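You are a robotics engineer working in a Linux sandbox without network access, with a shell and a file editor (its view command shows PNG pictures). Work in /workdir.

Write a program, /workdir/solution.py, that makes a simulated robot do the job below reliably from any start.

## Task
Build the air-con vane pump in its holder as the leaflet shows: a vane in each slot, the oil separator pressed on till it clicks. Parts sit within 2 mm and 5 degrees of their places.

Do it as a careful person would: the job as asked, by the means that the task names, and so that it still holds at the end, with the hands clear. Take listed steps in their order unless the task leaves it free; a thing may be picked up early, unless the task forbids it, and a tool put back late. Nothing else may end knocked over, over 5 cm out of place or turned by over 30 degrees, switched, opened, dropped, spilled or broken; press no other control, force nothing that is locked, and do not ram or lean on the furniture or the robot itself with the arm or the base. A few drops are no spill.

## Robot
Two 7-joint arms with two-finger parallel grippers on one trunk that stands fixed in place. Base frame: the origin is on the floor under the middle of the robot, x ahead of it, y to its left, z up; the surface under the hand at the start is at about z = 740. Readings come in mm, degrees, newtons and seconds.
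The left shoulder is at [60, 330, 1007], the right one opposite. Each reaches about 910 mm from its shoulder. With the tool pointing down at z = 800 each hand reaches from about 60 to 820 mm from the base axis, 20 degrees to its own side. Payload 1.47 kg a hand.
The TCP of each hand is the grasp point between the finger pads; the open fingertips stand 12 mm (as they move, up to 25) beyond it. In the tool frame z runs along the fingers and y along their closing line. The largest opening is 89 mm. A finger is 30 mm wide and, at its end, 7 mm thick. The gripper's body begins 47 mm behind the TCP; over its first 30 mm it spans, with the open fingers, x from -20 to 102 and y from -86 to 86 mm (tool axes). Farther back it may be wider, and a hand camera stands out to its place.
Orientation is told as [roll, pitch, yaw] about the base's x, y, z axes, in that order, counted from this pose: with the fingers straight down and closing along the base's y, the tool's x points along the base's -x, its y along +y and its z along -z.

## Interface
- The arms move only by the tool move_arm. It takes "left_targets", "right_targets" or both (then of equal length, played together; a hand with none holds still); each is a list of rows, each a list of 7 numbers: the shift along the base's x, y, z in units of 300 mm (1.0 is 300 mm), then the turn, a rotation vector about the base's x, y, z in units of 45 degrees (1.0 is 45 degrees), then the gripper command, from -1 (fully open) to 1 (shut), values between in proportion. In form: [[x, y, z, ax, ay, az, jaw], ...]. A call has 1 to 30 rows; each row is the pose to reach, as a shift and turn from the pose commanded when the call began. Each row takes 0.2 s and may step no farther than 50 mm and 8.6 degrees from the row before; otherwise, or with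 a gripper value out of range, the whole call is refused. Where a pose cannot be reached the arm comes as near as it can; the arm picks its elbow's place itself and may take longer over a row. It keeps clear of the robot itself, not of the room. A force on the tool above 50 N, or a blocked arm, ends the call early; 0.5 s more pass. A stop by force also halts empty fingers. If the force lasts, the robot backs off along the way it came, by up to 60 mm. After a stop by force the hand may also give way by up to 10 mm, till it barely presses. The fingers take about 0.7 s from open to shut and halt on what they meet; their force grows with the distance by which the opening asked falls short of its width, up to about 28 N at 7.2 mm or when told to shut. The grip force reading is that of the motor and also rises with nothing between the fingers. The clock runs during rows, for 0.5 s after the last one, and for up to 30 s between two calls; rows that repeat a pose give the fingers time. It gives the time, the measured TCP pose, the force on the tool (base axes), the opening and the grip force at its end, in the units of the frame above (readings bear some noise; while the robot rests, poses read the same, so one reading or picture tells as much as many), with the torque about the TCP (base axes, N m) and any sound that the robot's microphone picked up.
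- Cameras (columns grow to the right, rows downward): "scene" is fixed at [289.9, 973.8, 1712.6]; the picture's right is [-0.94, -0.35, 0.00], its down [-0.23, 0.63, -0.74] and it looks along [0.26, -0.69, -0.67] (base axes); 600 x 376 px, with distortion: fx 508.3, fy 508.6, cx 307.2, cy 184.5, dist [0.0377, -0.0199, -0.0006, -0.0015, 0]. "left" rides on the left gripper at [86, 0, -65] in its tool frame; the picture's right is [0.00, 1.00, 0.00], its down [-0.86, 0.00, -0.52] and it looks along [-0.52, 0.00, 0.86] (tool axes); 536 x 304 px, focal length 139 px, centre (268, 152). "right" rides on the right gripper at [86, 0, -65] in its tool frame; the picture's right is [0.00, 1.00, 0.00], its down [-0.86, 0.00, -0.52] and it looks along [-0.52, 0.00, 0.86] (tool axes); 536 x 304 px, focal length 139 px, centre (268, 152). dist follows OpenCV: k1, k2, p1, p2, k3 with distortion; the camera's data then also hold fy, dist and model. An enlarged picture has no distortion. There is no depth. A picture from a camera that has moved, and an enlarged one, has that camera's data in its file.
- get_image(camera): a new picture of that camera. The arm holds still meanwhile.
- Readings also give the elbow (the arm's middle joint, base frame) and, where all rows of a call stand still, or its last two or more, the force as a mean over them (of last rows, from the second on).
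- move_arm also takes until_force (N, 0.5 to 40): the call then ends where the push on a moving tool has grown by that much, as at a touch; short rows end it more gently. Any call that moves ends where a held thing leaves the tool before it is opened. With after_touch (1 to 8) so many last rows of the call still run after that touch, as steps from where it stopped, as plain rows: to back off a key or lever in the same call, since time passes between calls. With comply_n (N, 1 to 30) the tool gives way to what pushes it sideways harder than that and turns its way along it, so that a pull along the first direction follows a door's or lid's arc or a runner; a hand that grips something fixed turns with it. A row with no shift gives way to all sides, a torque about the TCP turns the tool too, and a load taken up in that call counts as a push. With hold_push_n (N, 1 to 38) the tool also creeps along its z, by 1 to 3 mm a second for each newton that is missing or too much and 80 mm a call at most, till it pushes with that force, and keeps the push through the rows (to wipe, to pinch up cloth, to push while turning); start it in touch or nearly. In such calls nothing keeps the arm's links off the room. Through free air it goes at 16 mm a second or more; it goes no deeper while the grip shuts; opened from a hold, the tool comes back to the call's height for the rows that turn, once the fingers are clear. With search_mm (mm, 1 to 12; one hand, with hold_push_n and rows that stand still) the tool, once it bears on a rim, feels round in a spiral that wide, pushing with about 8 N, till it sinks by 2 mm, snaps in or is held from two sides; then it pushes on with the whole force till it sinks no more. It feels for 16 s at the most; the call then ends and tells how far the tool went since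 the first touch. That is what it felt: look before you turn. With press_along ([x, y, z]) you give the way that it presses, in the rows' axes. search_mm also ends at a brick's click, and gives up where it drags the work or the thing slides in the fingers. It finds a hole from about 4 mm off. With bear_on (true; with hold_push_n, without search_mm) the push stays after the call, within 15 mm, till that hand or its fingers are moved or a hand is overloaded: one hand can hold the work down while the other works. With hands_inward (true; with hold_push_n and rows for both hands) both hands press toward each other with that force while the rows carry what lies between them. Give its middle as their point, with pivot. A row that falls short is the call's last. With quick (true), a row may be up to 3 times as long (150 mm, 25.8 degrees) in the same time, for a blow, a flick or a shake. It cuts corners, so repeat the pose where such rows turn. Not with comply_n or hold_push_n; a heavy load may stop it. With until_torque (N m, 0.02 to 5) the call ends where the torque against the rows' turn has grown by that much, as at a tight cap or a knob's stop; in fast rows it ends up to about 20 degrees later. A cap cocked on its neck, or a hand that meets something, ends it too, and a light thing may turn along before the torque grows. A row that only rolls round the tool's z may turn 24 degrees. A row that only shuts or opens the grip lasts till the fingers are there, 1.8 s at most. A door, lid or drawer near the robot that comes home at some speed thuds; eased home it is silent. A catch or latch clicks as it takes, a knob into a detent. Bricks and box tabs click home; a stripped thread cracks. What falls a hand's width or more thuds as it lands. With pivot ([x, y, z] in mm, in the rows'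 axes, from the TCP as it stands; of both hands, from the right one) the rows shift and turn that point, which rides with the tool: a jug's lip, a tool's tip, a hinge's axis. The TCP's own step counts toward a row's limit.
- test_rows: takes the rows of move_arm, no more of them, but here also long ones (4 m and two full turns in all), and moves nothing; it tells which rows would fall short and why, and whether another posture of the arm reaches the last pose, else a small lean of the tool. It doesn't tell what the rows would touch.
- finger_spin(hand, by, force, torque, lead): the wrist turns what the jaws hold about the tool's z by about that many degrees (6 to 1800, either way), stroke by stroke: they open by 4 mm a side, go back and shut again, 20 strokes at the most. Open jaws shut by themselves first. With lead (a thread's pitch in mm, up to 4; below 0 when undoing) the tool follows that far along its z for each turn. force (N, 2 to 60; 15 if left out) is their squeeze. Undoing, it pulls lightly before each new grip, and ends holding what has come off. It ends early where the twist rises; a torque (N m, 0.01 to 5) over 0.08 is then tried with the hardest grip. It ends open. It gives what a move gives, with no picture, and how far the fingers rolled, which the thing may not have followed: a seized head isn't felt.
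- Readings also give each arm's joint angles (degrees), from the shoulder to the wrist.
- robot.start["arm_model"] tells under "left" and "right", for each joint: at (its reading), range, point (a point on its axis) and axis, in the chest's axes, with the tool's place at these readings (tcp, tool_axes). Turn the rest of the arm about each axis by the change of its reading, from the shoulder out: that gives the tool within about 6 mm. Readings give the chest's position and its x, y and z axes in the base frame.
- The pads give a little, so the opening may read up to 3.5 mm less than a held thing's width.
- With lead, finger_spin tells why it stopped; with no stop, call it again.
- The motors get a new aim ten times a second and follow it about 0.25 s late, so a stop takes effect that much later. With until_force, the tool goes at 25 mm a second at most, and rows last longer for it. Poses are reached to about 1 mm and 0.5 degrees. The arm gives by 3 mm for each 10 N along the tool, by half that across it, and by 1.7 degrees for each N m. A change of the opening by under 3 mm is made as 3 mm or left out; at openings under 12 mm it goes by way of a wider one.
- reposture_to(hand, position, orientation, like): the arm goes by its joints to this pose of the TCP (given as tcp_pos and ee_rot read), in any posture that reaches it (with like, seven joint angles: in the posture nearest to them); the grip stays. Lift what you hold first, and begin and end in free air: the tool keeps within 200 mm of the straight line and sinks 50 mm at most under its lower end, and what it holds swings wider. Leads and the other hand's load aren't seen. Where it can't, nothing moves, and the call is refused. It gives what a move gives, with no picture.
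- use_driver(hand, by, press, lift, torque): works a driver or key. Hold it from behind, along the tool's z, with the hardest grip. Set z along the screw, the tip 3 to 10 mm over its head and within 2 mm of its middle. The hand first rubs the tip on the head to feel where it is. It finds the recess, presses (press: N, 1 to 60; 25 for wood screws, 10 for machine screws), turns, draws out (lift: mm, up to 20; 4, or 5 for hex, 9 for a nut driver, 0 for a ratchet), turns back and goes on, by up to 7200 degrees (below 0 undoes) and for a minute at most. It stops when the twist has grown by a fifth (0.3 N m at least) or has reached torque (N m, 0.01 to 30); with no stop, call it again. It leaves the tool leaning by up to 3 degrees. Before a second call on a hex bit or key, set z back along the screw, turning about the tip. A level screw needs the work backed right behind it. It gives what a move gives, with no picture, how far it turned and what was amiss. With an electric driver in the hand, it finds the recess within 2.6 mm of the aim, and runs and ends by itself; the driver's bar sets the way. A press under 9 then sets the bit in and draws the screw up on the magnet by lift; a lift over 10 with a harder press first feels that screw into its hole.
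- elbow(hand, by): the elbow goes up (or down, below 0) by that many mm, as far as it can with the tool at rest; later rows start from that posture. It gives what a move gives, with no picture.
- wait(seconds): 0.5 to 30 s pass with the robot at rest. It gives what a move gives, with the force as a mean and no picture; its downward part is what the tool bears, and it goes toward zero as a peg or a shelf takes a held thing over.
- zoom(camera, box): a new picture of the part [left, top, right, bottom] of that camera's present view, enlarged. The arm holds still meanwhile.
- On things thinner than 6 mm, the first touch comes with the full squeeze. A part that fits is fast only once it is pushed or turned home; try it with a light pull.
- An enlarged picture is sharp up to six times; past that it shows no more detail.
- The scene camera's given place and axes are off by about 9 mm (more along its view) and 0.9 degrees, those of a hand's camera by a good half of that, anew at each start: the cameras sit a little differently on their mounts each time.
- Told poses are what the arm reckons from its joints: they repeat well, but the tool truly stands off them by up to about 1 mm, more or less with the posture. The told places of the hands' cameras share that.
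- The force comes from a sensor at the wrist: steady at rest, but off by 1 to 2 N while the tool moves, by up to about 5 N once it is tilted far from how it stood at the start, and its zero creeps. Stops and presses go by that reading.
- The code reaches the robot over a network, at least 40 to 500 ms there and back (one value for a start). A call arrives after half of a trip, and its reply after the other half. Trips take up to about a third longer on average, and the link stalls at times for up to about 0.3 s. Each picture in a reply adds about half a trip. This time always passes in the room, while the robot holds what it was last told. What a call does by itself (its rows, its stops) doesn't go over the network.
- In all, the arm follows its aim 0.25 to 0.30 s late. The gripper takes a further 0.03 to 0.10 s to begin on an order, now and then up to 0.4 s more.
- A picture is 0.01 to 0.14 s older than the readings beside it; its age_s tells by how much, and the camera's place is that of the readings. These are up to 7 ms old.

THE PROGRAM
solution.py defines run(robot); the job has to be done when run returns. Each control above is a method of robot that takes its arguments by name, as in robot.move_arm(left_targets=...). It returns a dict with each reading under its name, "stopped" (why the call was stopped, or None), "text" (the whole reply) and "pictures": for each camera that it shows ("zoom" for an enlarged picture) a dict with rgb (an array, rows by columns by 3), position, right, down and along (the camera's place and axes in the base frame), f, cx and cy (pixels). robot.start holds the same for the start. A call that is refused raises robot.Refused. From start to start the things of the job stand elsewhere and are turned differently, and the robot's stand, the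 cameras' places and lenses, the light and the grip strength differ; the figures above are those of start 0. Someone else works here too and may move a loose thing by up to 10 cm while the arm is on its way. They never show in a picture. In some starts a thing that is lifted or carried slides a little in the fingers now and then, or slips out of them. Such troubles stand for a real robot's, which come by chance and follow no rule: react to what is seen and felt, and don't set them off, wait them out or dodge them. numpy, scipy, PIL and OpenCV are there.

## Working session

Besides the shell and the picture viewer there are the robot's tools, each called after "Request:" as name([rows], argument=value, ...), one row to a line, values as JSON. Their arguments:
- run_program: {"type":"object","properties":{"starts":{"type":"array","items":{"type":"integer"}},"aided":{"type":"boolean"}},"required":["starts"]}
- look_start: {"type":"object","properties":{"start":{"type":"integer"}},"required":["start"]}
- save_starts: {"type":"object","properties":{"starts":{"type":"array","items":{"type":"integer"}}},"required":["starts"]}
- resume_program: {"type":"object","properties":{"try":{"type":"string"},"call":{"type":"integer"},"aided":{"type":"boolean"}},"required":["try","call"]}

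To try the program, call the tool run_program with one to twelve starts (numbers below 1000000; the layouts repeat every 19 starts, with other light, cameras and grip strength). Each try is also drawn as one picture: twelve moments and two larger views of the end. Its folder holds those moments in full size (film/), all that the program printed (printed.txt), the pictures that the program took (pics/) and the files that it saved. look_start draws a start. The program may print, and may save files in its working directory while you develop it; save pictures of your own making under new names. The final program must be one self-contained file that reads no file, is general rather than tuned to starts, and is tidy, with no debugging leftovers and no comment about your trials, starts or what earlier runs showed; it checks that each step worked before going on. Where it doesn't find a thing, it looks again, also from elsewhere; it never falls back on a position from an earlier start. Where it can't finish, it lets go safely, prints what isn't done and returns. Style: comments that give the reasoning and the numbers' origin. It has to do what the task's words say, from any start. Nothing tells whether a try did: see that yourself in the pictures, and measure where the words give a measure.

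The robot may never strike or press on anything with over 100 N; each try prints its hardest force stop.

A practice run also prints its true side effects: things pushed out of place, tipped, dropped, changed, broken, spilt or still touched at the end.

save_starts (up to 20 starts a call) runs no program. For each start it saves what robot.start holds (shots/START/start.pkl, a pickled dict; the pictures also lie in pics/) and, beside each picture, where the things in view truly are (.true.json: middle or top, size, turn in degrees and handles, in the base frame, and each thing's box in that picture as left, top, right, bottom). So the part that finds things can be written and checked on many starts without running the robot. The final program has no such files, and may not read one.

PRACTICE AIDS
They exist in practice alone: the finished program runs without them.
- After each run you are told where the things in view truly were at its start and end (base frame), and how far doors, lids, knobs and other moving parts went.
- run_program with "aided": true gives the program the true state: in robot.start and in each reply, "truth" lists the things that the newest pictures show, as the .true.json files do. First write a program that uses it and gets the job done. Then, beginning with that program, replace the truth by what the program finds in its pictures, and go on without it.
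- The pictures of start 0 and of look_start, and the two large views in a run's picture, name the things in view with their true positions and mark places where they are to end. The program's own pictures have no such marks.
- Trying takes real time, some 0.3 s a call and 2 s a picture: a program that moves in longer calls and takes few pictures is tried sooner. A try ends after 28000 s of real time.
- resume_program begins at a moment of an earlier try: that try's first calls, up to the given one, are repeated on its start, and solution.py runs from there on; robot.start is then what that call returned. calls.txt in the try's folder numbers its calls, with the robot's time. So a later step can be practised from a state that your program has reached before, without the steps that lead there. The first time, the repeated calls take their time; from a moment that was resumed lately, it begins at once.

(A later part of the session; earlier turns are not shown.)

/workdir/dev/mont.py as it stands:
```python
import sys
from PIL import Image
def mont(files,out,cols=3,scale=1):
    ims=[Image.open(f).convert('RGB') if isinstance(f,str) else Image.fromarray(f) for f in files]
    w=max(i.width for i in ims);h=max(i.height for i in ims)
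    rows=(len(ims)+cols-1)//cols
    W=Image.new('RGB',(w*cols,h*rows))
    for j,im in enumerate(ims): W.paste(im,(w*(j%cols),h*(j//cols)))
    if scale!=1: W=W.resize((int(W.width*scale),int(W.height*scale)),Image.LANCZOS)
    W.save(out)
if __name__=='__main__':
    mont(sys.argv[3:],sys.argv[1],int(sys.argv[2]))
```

View /workdir/dev/a.png

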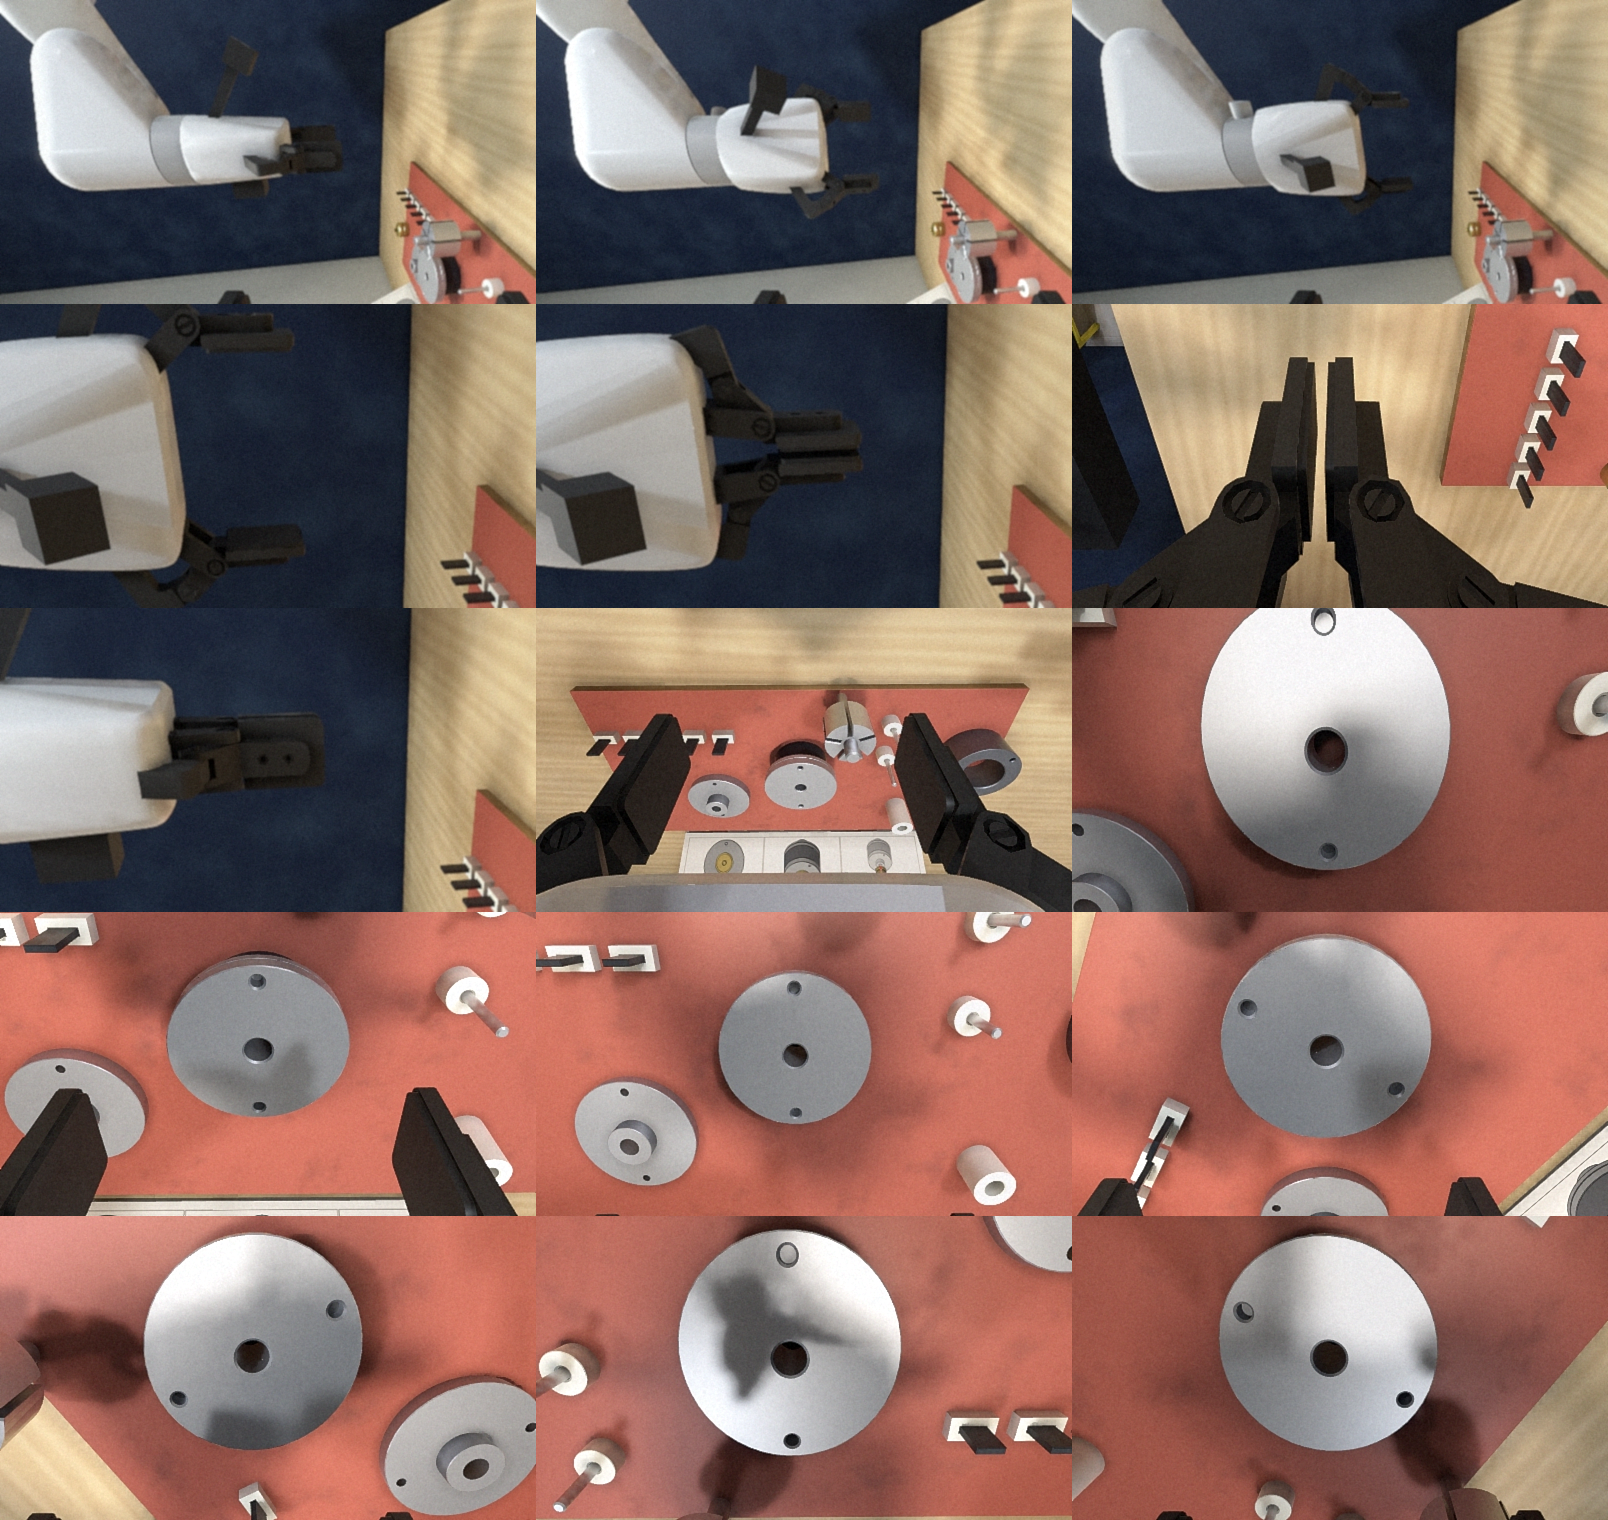

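View /workdir/dev/b.png

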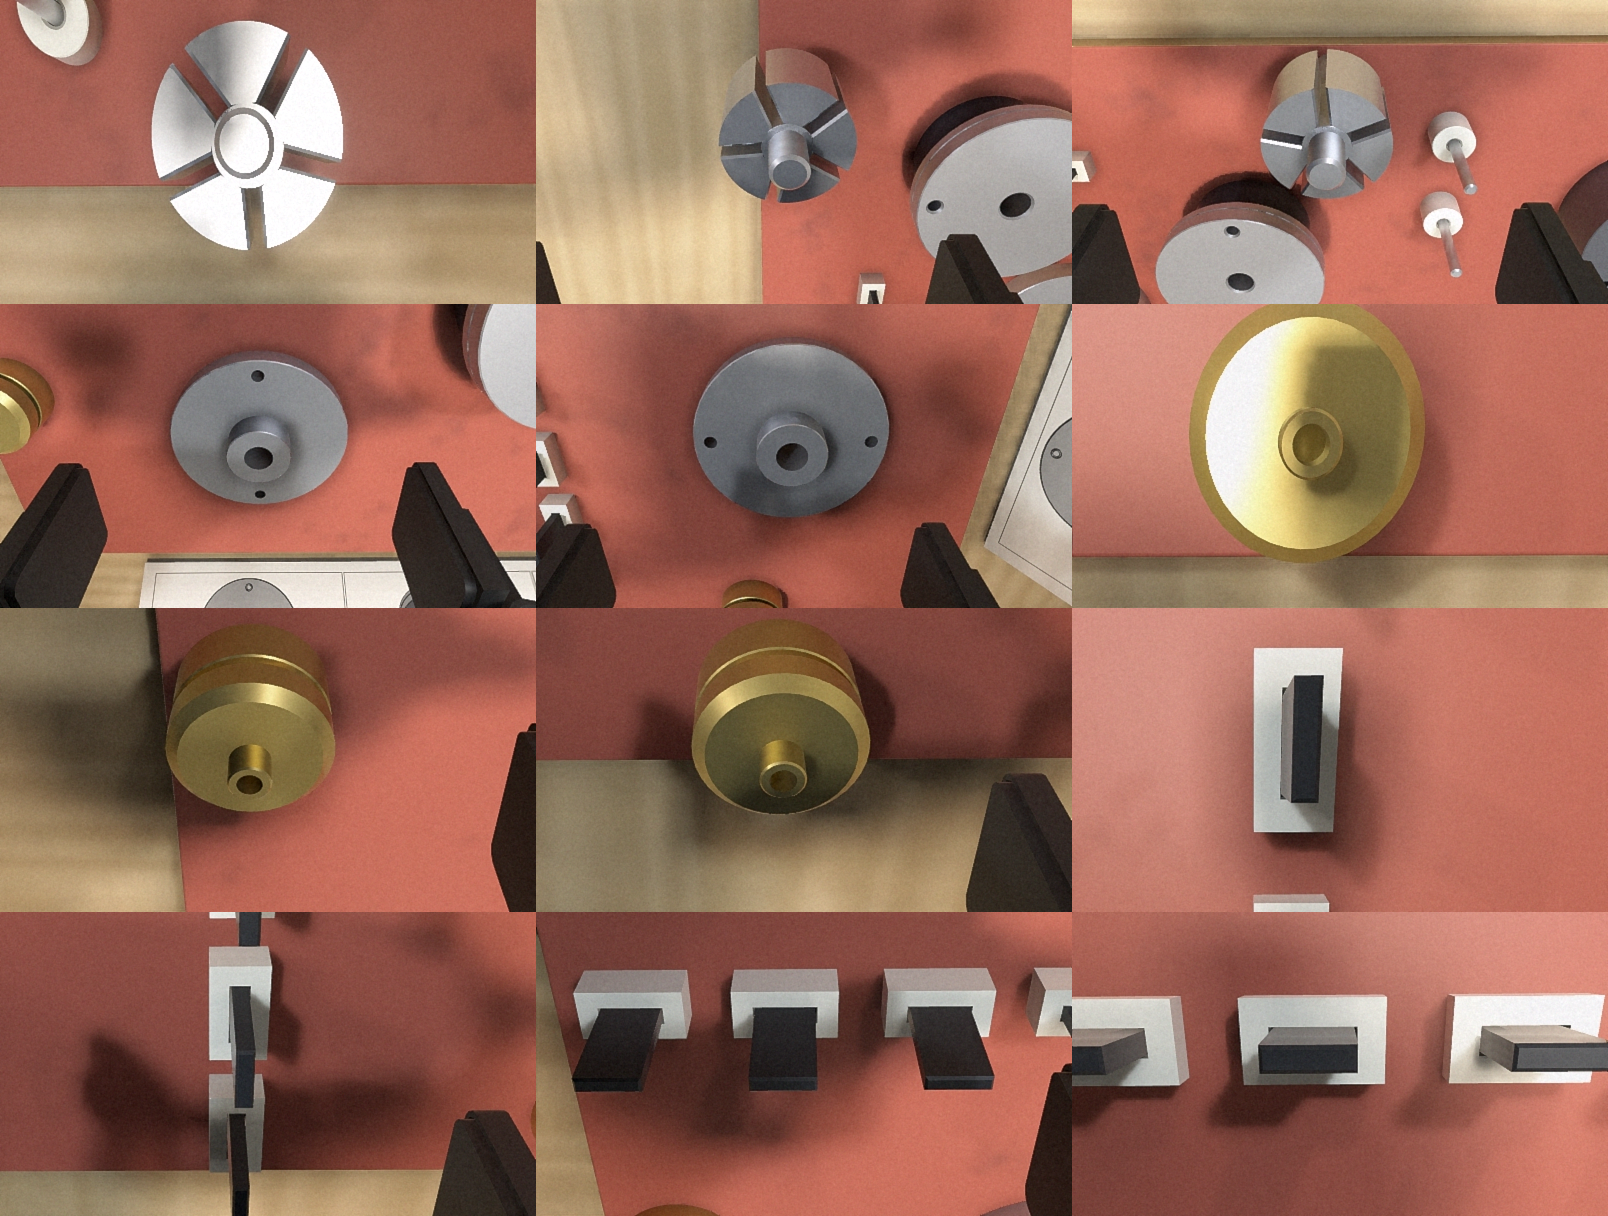

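View /workdir/dev/c.png

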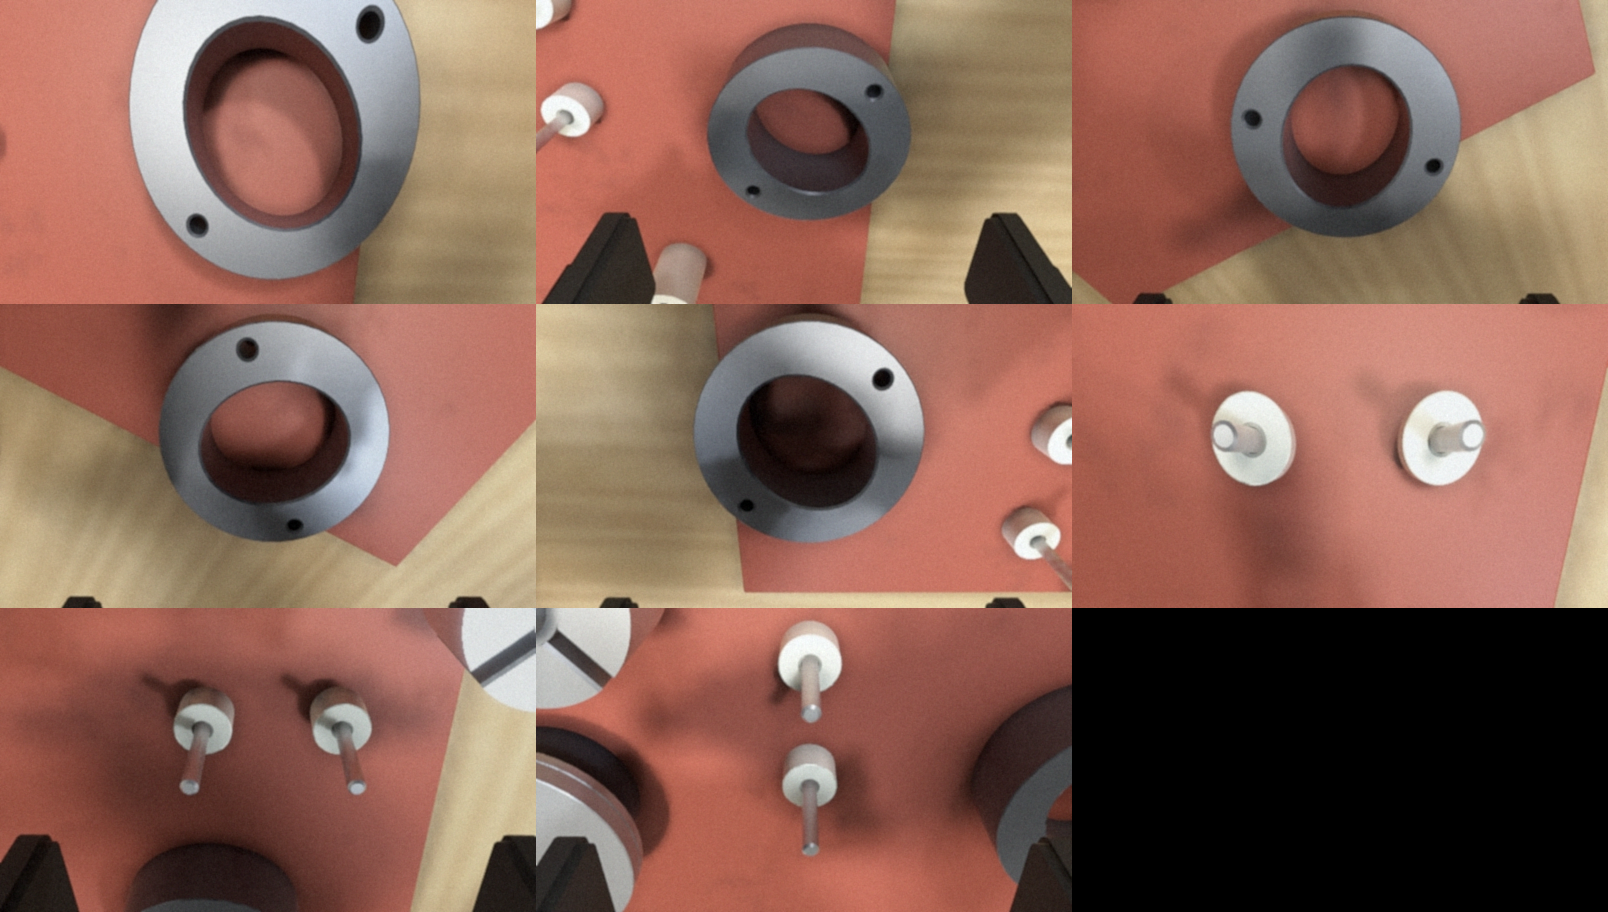

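```bash
cd /workdir
cat > dev/geo0.py <<'EOF'
import numpy as np, cv2, pickle
from scipy.spatial.transform import Rotation as Ro
from scipy import ndimage as ndi
np.set_printoptions(precision=2,suppress=True,linewidth=200)
def rot(v): return Ro.from_rotvec(np.radians(v)).as_matrix()
def rvec(R): return np.degrees(Ro.from_matrix(R).as_rotvec())
a=np.radians(31.15)
MC=np.array([[0,-np.cos(a),-np.sin(a)],[1,0,0],[0,-np.sin(a),np.cos(a)]]);MP=np.array([86.3,0,-64.6])
class V:
    def __init__(s,e,mode):
        p=e['pic'];s.rgb=p['rgb'];s.f,s.cx,s.cy=p['f'],p['cx'],p['cy'];s.e=e
        C=np.c_[p['right'],p['down'],p['along']];u,_,vt=np.linalg.svd(C);C=u@vt
        s.R=C@MC.T
        s.p=p['position']-s.R@MP if mode=='cam' else e['p']
        s.img=np.log(cv2.GaussianBlur(s.rgb.astype(np.float32),(0,0),0.7)+25)
    def cam(s,m): return s.p+s.R@(MP+m[:3]),s.R@rot(m[3:6])@MC
    def proj(s,P,m):
        c,C=s.cam(m);x=(P-c)@C
        return np.stack([s.cx+s.f*x[...,0]/x[...,2],s.cy+s.f*x[...,1]/x[...,2]],-1)-0.5
    def rect(s,m,c,z,half,res,R=np.eye(3)):
        g=np.arange(-half,half,res)+res/2;X,Y=np.meshgrid(g,-g)
        P=np.stack([X,Y,0*X+z],-1)@R.T+c
        uv=s.proj(P,m).astype(np.float32)
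        return cv2.remap(s.rgb,uv[...,0],uv[...,1],cv2.INTER_CUBIC)
def circ(r,z,n,c=(0,0),ry=None):
    t=np.arange(n)*2*np.pi/n;ry=ry or r
    return np.c_[c[0]+r*np.cos(t),c[1]+ry*np.sin(t),0*t+z],np.c_[-r*np.sin(t),ry*np.cos(t),0*t]/r
def peaks(v,P,T,m,rng):
    uv=v.proj(P,m);t=v.proj(P+0.1*T,m)-uv;t/=np.linalg.norm(t,axis=1)[:,None];n=np.c_[t[:,1],-t[:,0]]
    s=np.arange(-rng-2,rng+2.01,0.5)
    prof=0
    for k in(-1.5,0,1.5):
        q=(uv[:,None]+k*t[:,None]+s[None,:,None]*n[:,None]).astype(np.float32)
        prof=prof+cv2.remap(v.img,q[...,0],q[...,1],cv2.INTER_LINEAR,borderMode=cv2.BORDER_REPLICATE)/3
    g=np.linalg.norm(ndi.gaussian_filter1d(prof,1.2,axis=1,order=1),axis=2)*2
    w=g*np.exp(-0.5*(s/rng)**2);w[:,:4]=0;w[:,-4:]=0
    ispk=np.zeros_like(g,bool);ispk[:,1:-1]=(g[:,1:-1]>=g[:,:-2])&(g[:,1:-1]>g[:,2:])
    i=np.clip(np.argmax(w*ispk,1),1,len(s)-2);r=np.arange(len(i))
    a,b,c=g[r,i-1],g[r,i],g[r,i+1]
    d=s[i]+0.25*(a-c)/np.minimum(a-2*b+c,-1e-9)
    ok=ispk[r,i]&(b>0.03)&(uv[:,0]>3)&(uv[:,0]<532)&(uv[:,1]>3)&(uv[:,1]<300)
    return uv+d[:,None]*n,n,ok
def fit(views,model,x0,sig,rngs=(20,12,8,5,3,2,2)):
    x=np.array(x0,float);sig=np.array(sig,float);fr=np.where(sig>0)[0]
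    for rng in rngs:
        obs=[peaks(v,*model(x,v),x[:6],rng) for v in views]
        def res(x): return np.concatenate([(((v.proj(model(x,v)[0],x[:6])-o[0])*o[1]).sum(1))[o[2]] for v,o in zip(views,obs)])
        for it in range(4):
            r=res(x);J=np.stack([(res(x+np.eye(len(x))[i]*0.01)-r)/0.01 for i in fr],1)
            w=1/(1+(r/(rng/4))**2)
            H=J.T@(J*w[:,None])+np.diag(1/sig[fr]**2)
            x[fr]-=np.linalg.solve(H,J.T@(w*r)+(x-x0)[fr]/sig[fr]**2)
    return x,np.median(abs(r)),np.sqrt(np.diag(np.linalg.inv(H)))
def draw(v,P,m,k=2):
    im=cv2.resize(v.rgb,None,fx=k,fy=k,interpolation=cv2.INTER_CUBIC)
    for u in (v.proj(P,m)+0.5)*k-0.5:
        if 0<=u[0]<im.shape[1]-1 and 0<=u[1]<im.shape[0]-1: im[int(round(u[1])),int(round(u[0]))]=(0,255,0)
    return im
EOF
cat > dev/m1.py <<'EOF'
from geo0 import *
from mont import mont
log=pickle.load(open('../runs/004_start8/log.pkl','rb'))
for mode in ['tcp','cam']:
    vs=[V(e,mode) for e in log if e['tag']=='head']
    def model(x,v):
        P,T=circ(x[10],0,120)
        c=v.cam(x[:6])[0]-x[6:9]
        far=((c[:2]-P[:,:2])*P[:,:2]).sum(1)<0 if False else np.ones(len(P),bool)
        L=[(P,T),circ(x[11],0,30)]
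        if len(x)>12: L+=[circ(x[12],0,20,(x[13],0)),circ(x[12],0,20,(-x[14],0))]
        R=rot([0,0,x[9]])
        return np.vstack([l[0] for l in L])@R.T+x[6:9],np.vstack([l[1] for l in L])@R.T
    x,e,s=fit(vs,model,[0,0,0,0,0,0,647,-60,798,0,45.5,7.5],[5,5,5,1,1,1,5,5,5,0,.3,.3],(30,20,12,8,5,3))
    x,e,s=fit(vs,model,[*x,3.8,38,38],[5,5,5,1,1,1,5,5,5,2,.5,.5,.5,1,1],(8,5,3,2,2))
    print(mode,x,e,s)
    for v in vs:
        y,e,s=fit([v],model,x,[0]*6+[5,5,5,1]+[0]*5,(3,2,2));print('   ',y[6:10]-x[6:10],round(e,2))
np.save('mr.npy',x)
mont([v.rect(x[:6],x[6:9],0,50,0.2) for v in vs],'a.png',4)
EOF
cd dev; python3 m1.py
```

```text
tcp [ -1.62   5.6   -6.85  -0.02   0.1    0.21 646.68 -59.52 795.25  -0.26  46.06   7.     3.33  37.62  38.37] 0.28953773473705474 [0.15 0.18 3.4  0.06 0.05 0.04 0.03 0.02 3.41 0.1  0.04 0.04 0.04 0.09 0.08]
    [ 0.05 -0.01 -0.08  0.25] 0.15
    [ 0.22  0.08 -0.12  0.45] 0.32
    [-0.24  0.02  0.32  0.18] 0.18
    [-0.12  0.05  0.15  0.39] 0.28
    [0.12 0.1  0.36 0.16] 0.34
    [-0.12  0.08 -0.06 -0.5 ] 0.28
    [ 0.01 -0.07 -0.13 -0.63] 0.26
cam [ -1.09   5.64  -8.76  -0.03  -0.02   0.29 646.83 -59.32 796.33  -0.36  46.25   7.04   3.36  37.79  38.56] 0.28885150484792166 [0.16 0.18 3.4  0.06 0.05 0.04 0.03 0.02 3.42 0.1  0.04 0.04 0.04 0.09 0.09]
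    [ 0.04 -0.03  0.04  0.25] 0.17
    [ 0.17 -0.05 -0.07  0.38] 0.33
    [-0.17  0.04  0.24  0.2 ] 0.18
    [-0.12  0.16  0.12  0.44] 0.3
    [0.17 0.12 0.24 0.18] 0.33
    [-0.25  0.02 -0.14 -0.48] 0.31
    [ 0.05 -0.07 -0.02 -0.63] 0.27
```

View /workdir/dev/a.png

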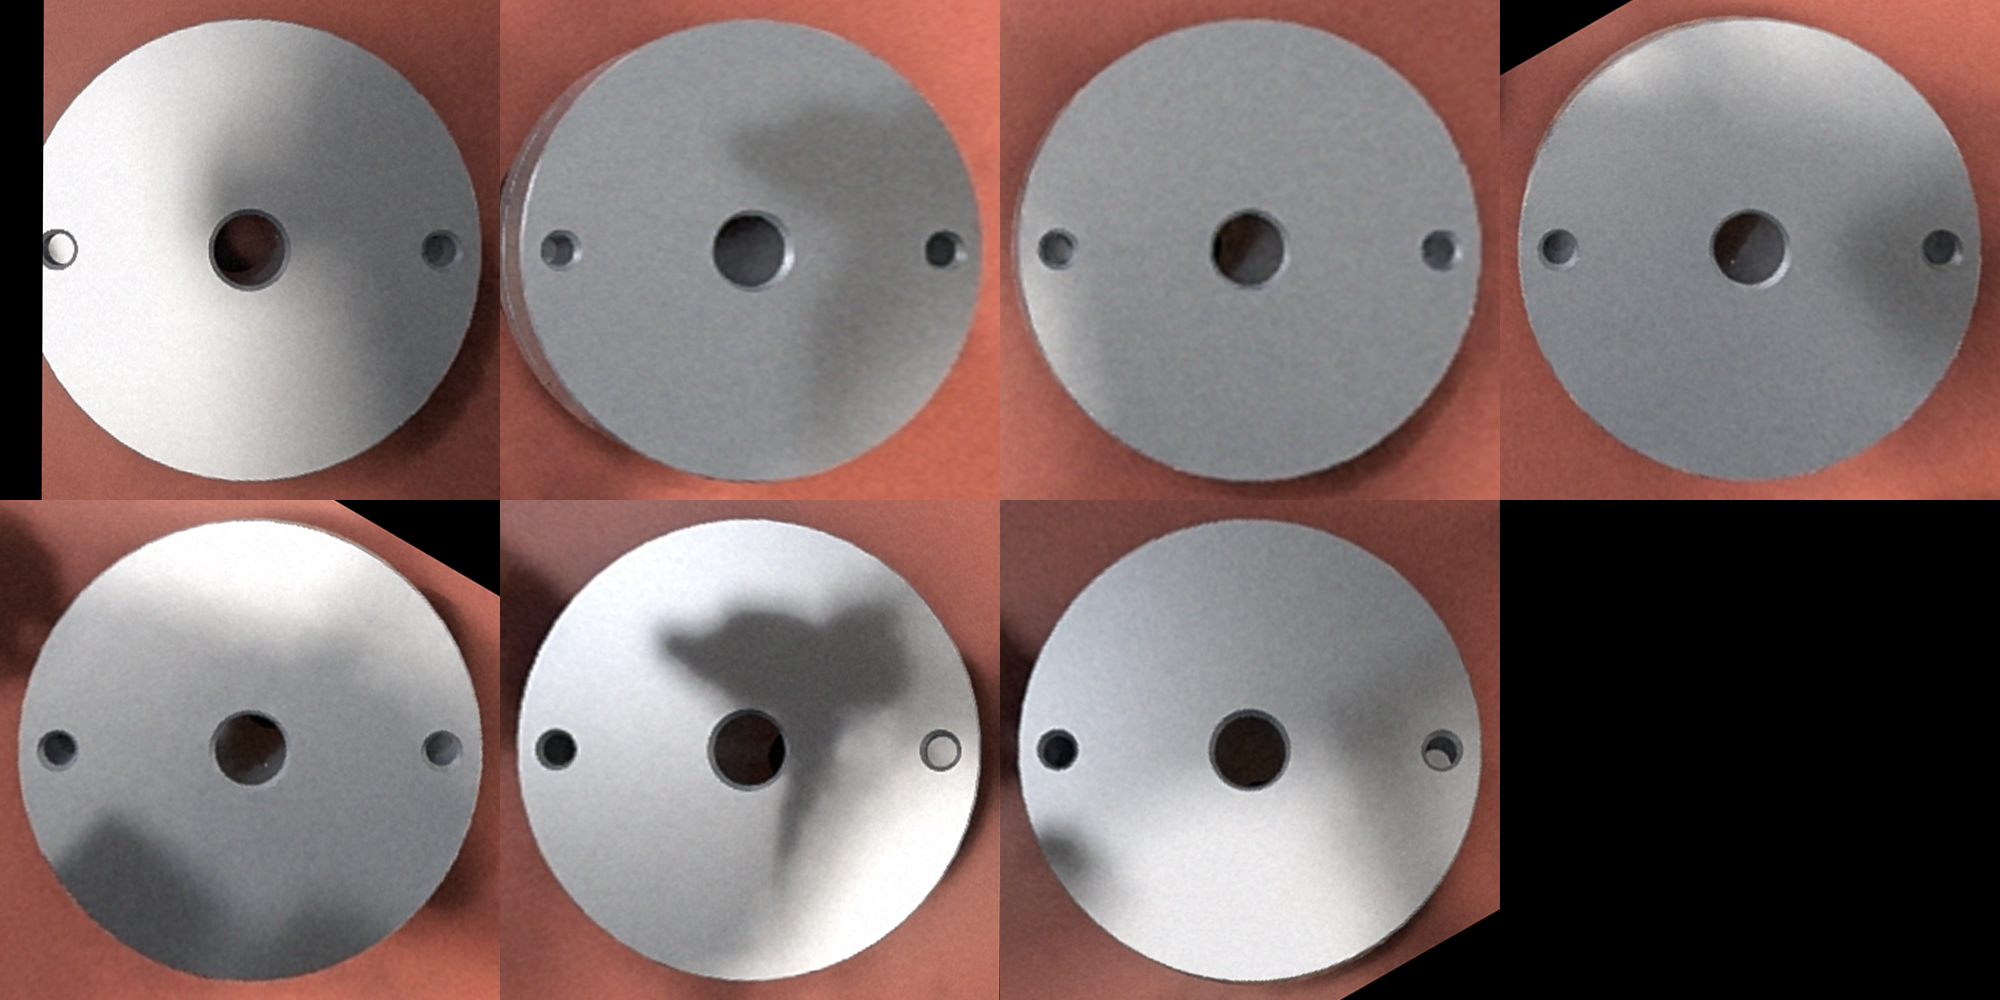

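```bash
cd /workdir/dev; cat > m2.py <<'EOF'
from geo0 import *
from mont import mont
log=pickle.load(open('../runs/004_start8/log.pkl','rb'))
def cat(L,R,c): return np.vstack([l[0] for l in L])@R.T+c,np.vstack([l[1] for l in L])@R.T
for mode in ['cam','tcp']:
    vs=[V(e,mode) for e in log if e['tag']=='head']
    def model(x,v):
        return cat([circ(x[10],x[15],120),circ(x[11],0,30),circ(x[11]-1,-1,30)]+[circ(x[12]-k,-k,20,(s*x[13],0)) for k in(0,1) for s in(-1,1)],rot([0,0,x[9]]),x[6:9])
    x,e,s=fit(vs,model,[-1.5,5.6,-4.1,0,0,0.2,646.7,-59.5,798,0,46,8.2,4.2,38,0,-0.4],[5,5,5,1,1,1,5,5,0,1,.3,.3,.3,.5,0,0],(3,2,1.5,1.5,1.2))
    print(mode,x,e)
    for v in vs:
        y,e,s=fit([v],model,x,[0]*6+[5,5,5,1]+[0]*6,(1.5,1.2,1.2));print('   ',y[6:10]-x[6:10],round(e,2))
    mr=x[:6]
    vs=[V(e,mode) for e in log if e['tag']=='cyl']
    def model(x,v):
        return cat([circ(x[10],0,120),circ(x[11],0,60,ry=x[14])]+[circ(x[12]-k,-k,20,(0,s*x[13])) for k in(0,1) for s in(-1,1)],rot([0,0,x[9]]),x[6:9])
    x,e,s=fit(vs,model,[0,0,0,0,0,0,636,175,788,45,45.7,31,4.2,38,26],[5,5,5,1,1,1,5,5,0,1,.3,.3,.0,.0,.3],(30,20,12,8,5,3))
    x,e,s=fit(vs,model,x,[5,5,5,1,1,1,5,5,0,1,.3,.3,.3,.5,.3],(3,2,1.5,1.5))
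    print(mode,x,e)
    for v in vs:
        y,e,s=fit([v],model,x,[0]*6+[5,5,5,1]+[0]*6,(1.5,1.2,1.2)) if 0 else fit([v],model,x,[0]*6+[5,5,5,1]+[0]*5,(1.5,1.2,1.2));print('   ',y[6:10]-x[6:10],round(e,2))
    ml=x[:6]
np.save('mm.npy',[ml,mr])
def grid(im,half,res,step=5):
    im=im.copy()
    for g in np.arange(-50,51,step):
        k=int(round((g+half)/res))
        if 0<=k<im.shape[0]:
            im[k,::4]=(0,255,255) if g else (255,255,0);im[::4,k]=(0,255,255) if g else (255,255,0)
    return im
G=lambda t:[V(e,'tcp') for e in log if e['tag']==t]
o=[grid(G('cyl')[3].rect(ml,x[6:9],0,50,100/640,rot([0,0,x[9]])),50,100/640,10)]
o+=[grid(G('rotor')[0].rect(mr,[537.6,-9.7,0],828,28,56/640,rot([0,0,-175])),28,56/640)]
o+=[grid(G('plate')[1].rect(mr,[722,-185,0],762,50,100/640),50,100/640,10)]
o+=[grid(G('plate')[1].rect(mr,[722,-185,0],778,20,40/640),20,40/640)]
o+=[grid(G('sep')[0].rect(mr,[699,-311,0],780,24,48/640),24,48/640)]
o+=[grid(G('vane')[3].rect(mr,[597,-274,0],762,20,40/640),20,40/640)]
mont(o,'a.png',3)
EOF
python3 m2.py
```

```text
cam [ -1.08   5.65  -9.72  -0.01  -0.03   0.26 646.84 -59.37 798.    -0.18  46.18   8.07   4.03  38.27   0.    -0.4 ] 0.25643589708097375
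    [ 0.03 -0.01  0.03 -0.01] 0.18
    [ 0.01 -0.07  0.18  0.13] 0.29
    [-0.15  0.05  0.26 -0.33] 0.17
    [-0.12  0.14  0.05  0.12] 0.21
    [ 0.15  0.1   0.33 -0.01] 0.27
    [-0.23  0.07 -0.16 -0.02] 0.24
    [ 0.04 -0.03 -0.08 -0.01] 0.19
cam [ -3.16  -0.82   1.88   0.4   -0.25   0.15 635.58 176.33 788.    44.63  45.65  30.7    3.85  38.03  26.05] 0.25676302568457066
    [ 0.01  0.01  0.07 -0.03] 0.17
    [-0.15  0.07  0.25  0.02] 0.23
    [ 0.01 -0.08 -0.04  0.07] 0.19
    [-0.04  0.   -0.02 -0.03] 0.21
    [-0.14  0.06 -0.4   0.19] 0.21
tcp [ -1.6    5.62  -8.89  -0.     0.08   0.18 646.69 -59.56 798.    -0.09  45.98   8.04   4.04  38.1    0.    -0.4 ] 0.25395612287269814
    [ 0.03  0.   -0.1  -0.02] 0.17
    [0.05 0.07 0.16 0.14] 0.29
    [-0.22  0.04  0.35 -0.35] 0.18
    [-0.11  0.03  0.08  0.12] 0.2
    [ 0.12  0.09  0.49 -0.06] 0.27
    [-0.09  0.11 -0.09 -0.04] 0.22
    [-0.   -0.05 -0.21  0.02] 0.18
tcp [ -3.2   -0.84   1.55   0.42  -0.25   0.1  635.84 175.19 788.    44.7   45.66  30.7    3.85  38.04  26.06] 0.24269381886249508
    [-0.    0.   -0.   -0.04] 0.18
    [-0.1   0.06  0.08  0.01] 0.22
    [ 0.05 -0.01 -0.02  0.06] 0.19
    [ 0.02 -0.1   0.18 -0.06] 0.21
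    [-0.11  0.02 -0.21  0.18] 0.22
```

View /workdir/dev/a.png

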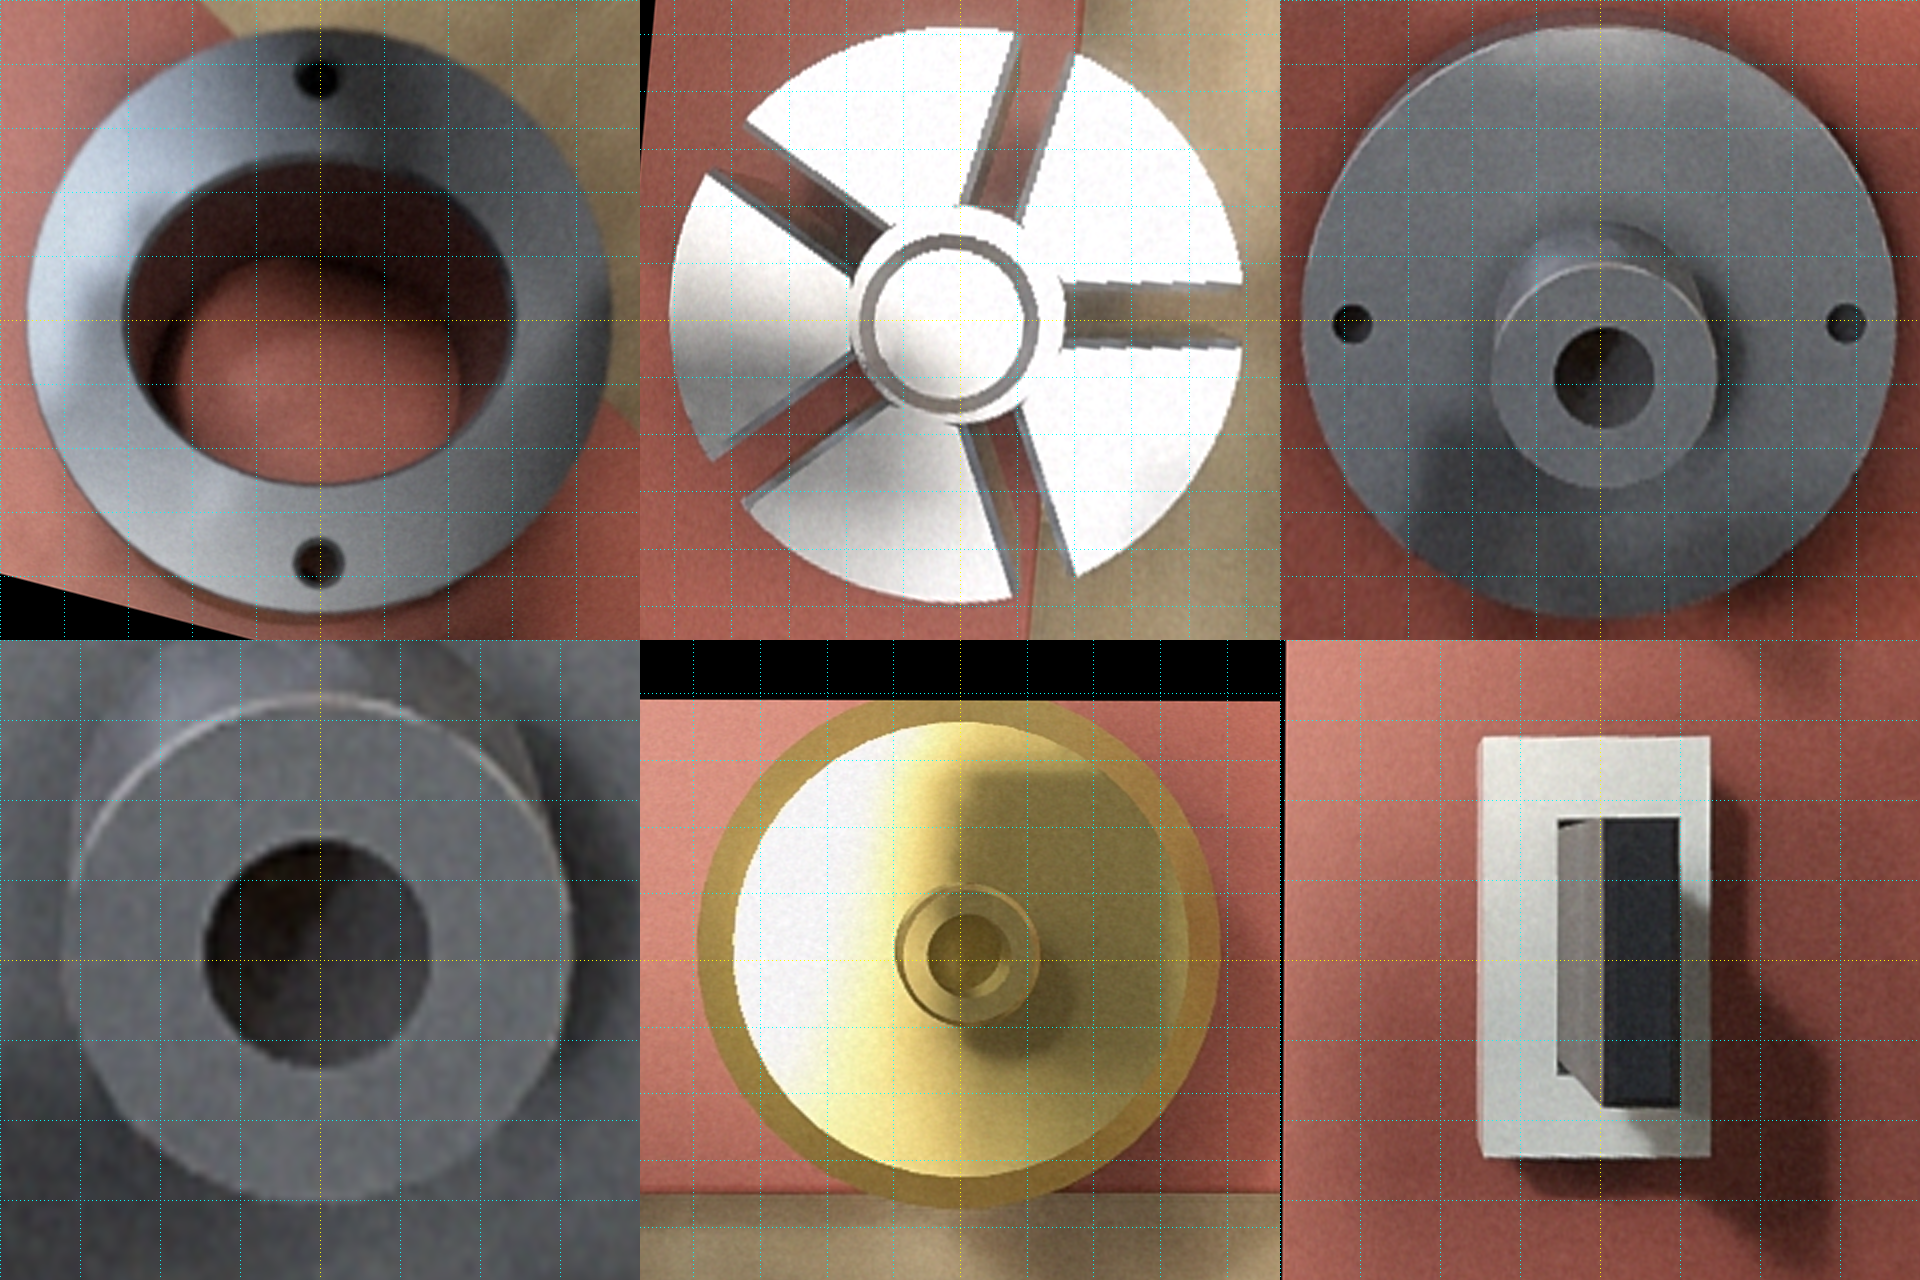

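```bash
cd /workdir/dev; cat > m3.py <<'EOF'
from geo0 import *
from mont import mont
log=pickle.load(open('../runs/004_start8/log.pkl','rb'))
ml,mr=np.load('mm.npy')
def grid(im,half,res,step=10):
    im=(255*(im/255.)**0.55).astype(np.uint8)
    for g in np.arange(-300,301,step):
        k=int(round((g+half)/res))
        if 0<=k<im.shape[0]:
            im[k,::4]=(0,255,255) if g else (255,255,0);im[::4,k]=(0,255,255) if g else (255,255,0)
    return im
g=[V(e,'tcp') for e in log if e['tag'].startswith('grip')]
R=np.array([[1,0,0],[0,0,-1],[0,1,0.]])
c=np.array([420,-60,950.])
o=[grid(g[0].rect(ml,c+[0,0,120],0,160,320/640,R),160,320/640,20),grid(g[2].rect(ml,c+[0,0,120],0,160,320/640,R),160,320/640,20)]
for k in (3,4,5): o.append(grid(g[k].rect(ml,c+[0,0,20],0,80,160/640,R),80,160/640))
mont(o,'a.png',3)
def cat(L,R,c): return np.vstack([l[0] for l in L])@R.T+c,np.vstack([l[1] for l in L])@R.T
G=lambda t:[V(e,'tcp') for e in log if e['tag']==t]
def F(tag,m,fn,x0,sig,rngs=(8,5,3,2,1.5)):
    x,e,s=fit(G(tag),lambda x,v:cat(fn(x[9:]),np.eye(3),x[6:9]),[*m,*x0],[0]*6+sig,rngs);print(tag,x[6:],round(e,2))
F('plate',mr,lambda a:[circ(a[0],0,100),circ(a[1],a[2],50),circ(a[3],a[2],30)]+[circ(a[4],0,20,(s*a[5],-s*a[6])) for s in(-1,1)],[722,-185,762,46,15.3,16,7.2,3.2,38,0],[3,3,3,1,1,2,1,1,1,1],(5,3,2,1.5))
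F('sep',mr,lambda a:[circ(a[0],0,100),circ(a[1],a[2],50),circ(a[3],a[4],30),circ(a[5],a[4],30)],[699,-311,780,17,20,-3,4.7,8,2.8],[3,3,3,1,1,2,1,2,1])
F('rotor',mr,lambda a:[circ(a[0],0,100),circ(a[1],a[2],50),circ(a[3],0,50)],[537.6,-9.7,828,25,5.8,18,9.3],[3,3,3,1,1,2,.2])
F('pins',ml,lambda a:[circ(a[0],0,50,(s*a[3],0)) for s in(-1,1)]+[circ(a[1],a[2],20,(s*a[3],0)) for s in(-1,1)],[604.5,55,770,12,2.2,36,27.5],[3,3,3,1,1,2,1],(12,8,5,3,2))
def box(a,b,z,y0=0,n=12):
    t=np.linspace(-.85,.85,n);o=np.ones(n)
    P=np.r_[np.c_[a*t,b*o],np.c_[a*t,-b*o],np.c_[a*o,b*t],np.c_[-a*o,b*t]];T=np.r_[np.c_[o,0*o],np.c_[o,0*o],np.c_[0*o,o],np.c_[0*o,o]]
    return np.c_[P+[0,y0],0*P[:,0]+z],np.c_[T,0*T[:,0]]
F('vane',mr,lambda a:[box(a[0],a[1],0),box(a[2],a[3],a[4])],[597,-274,762,7,13,2,7.5,25.5],[3,3,3,1,1,1,1,2])
EOF
python3 m3.py
```

```text
plate [ 721.75 -184.29  763.66   46.06   15.96   14.29    6.9     2.78   38.08    0.01] 0.32
sep [ 699.07 -310.18  780.44   17.01   20.01   -2.96    5.01    8.1     2.9 ] 0.33
rotor [537.9  -10.09 827.56  25.27   5.8   18.73   9.54] 0.41
pins [604.28  55.24 768.57  11.52   2.35  38.26  27.42] 0.34
vane [ 596.88 -273.19  762.35    7.13   13.16    1.94    7.4    24.82] 0.26
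```

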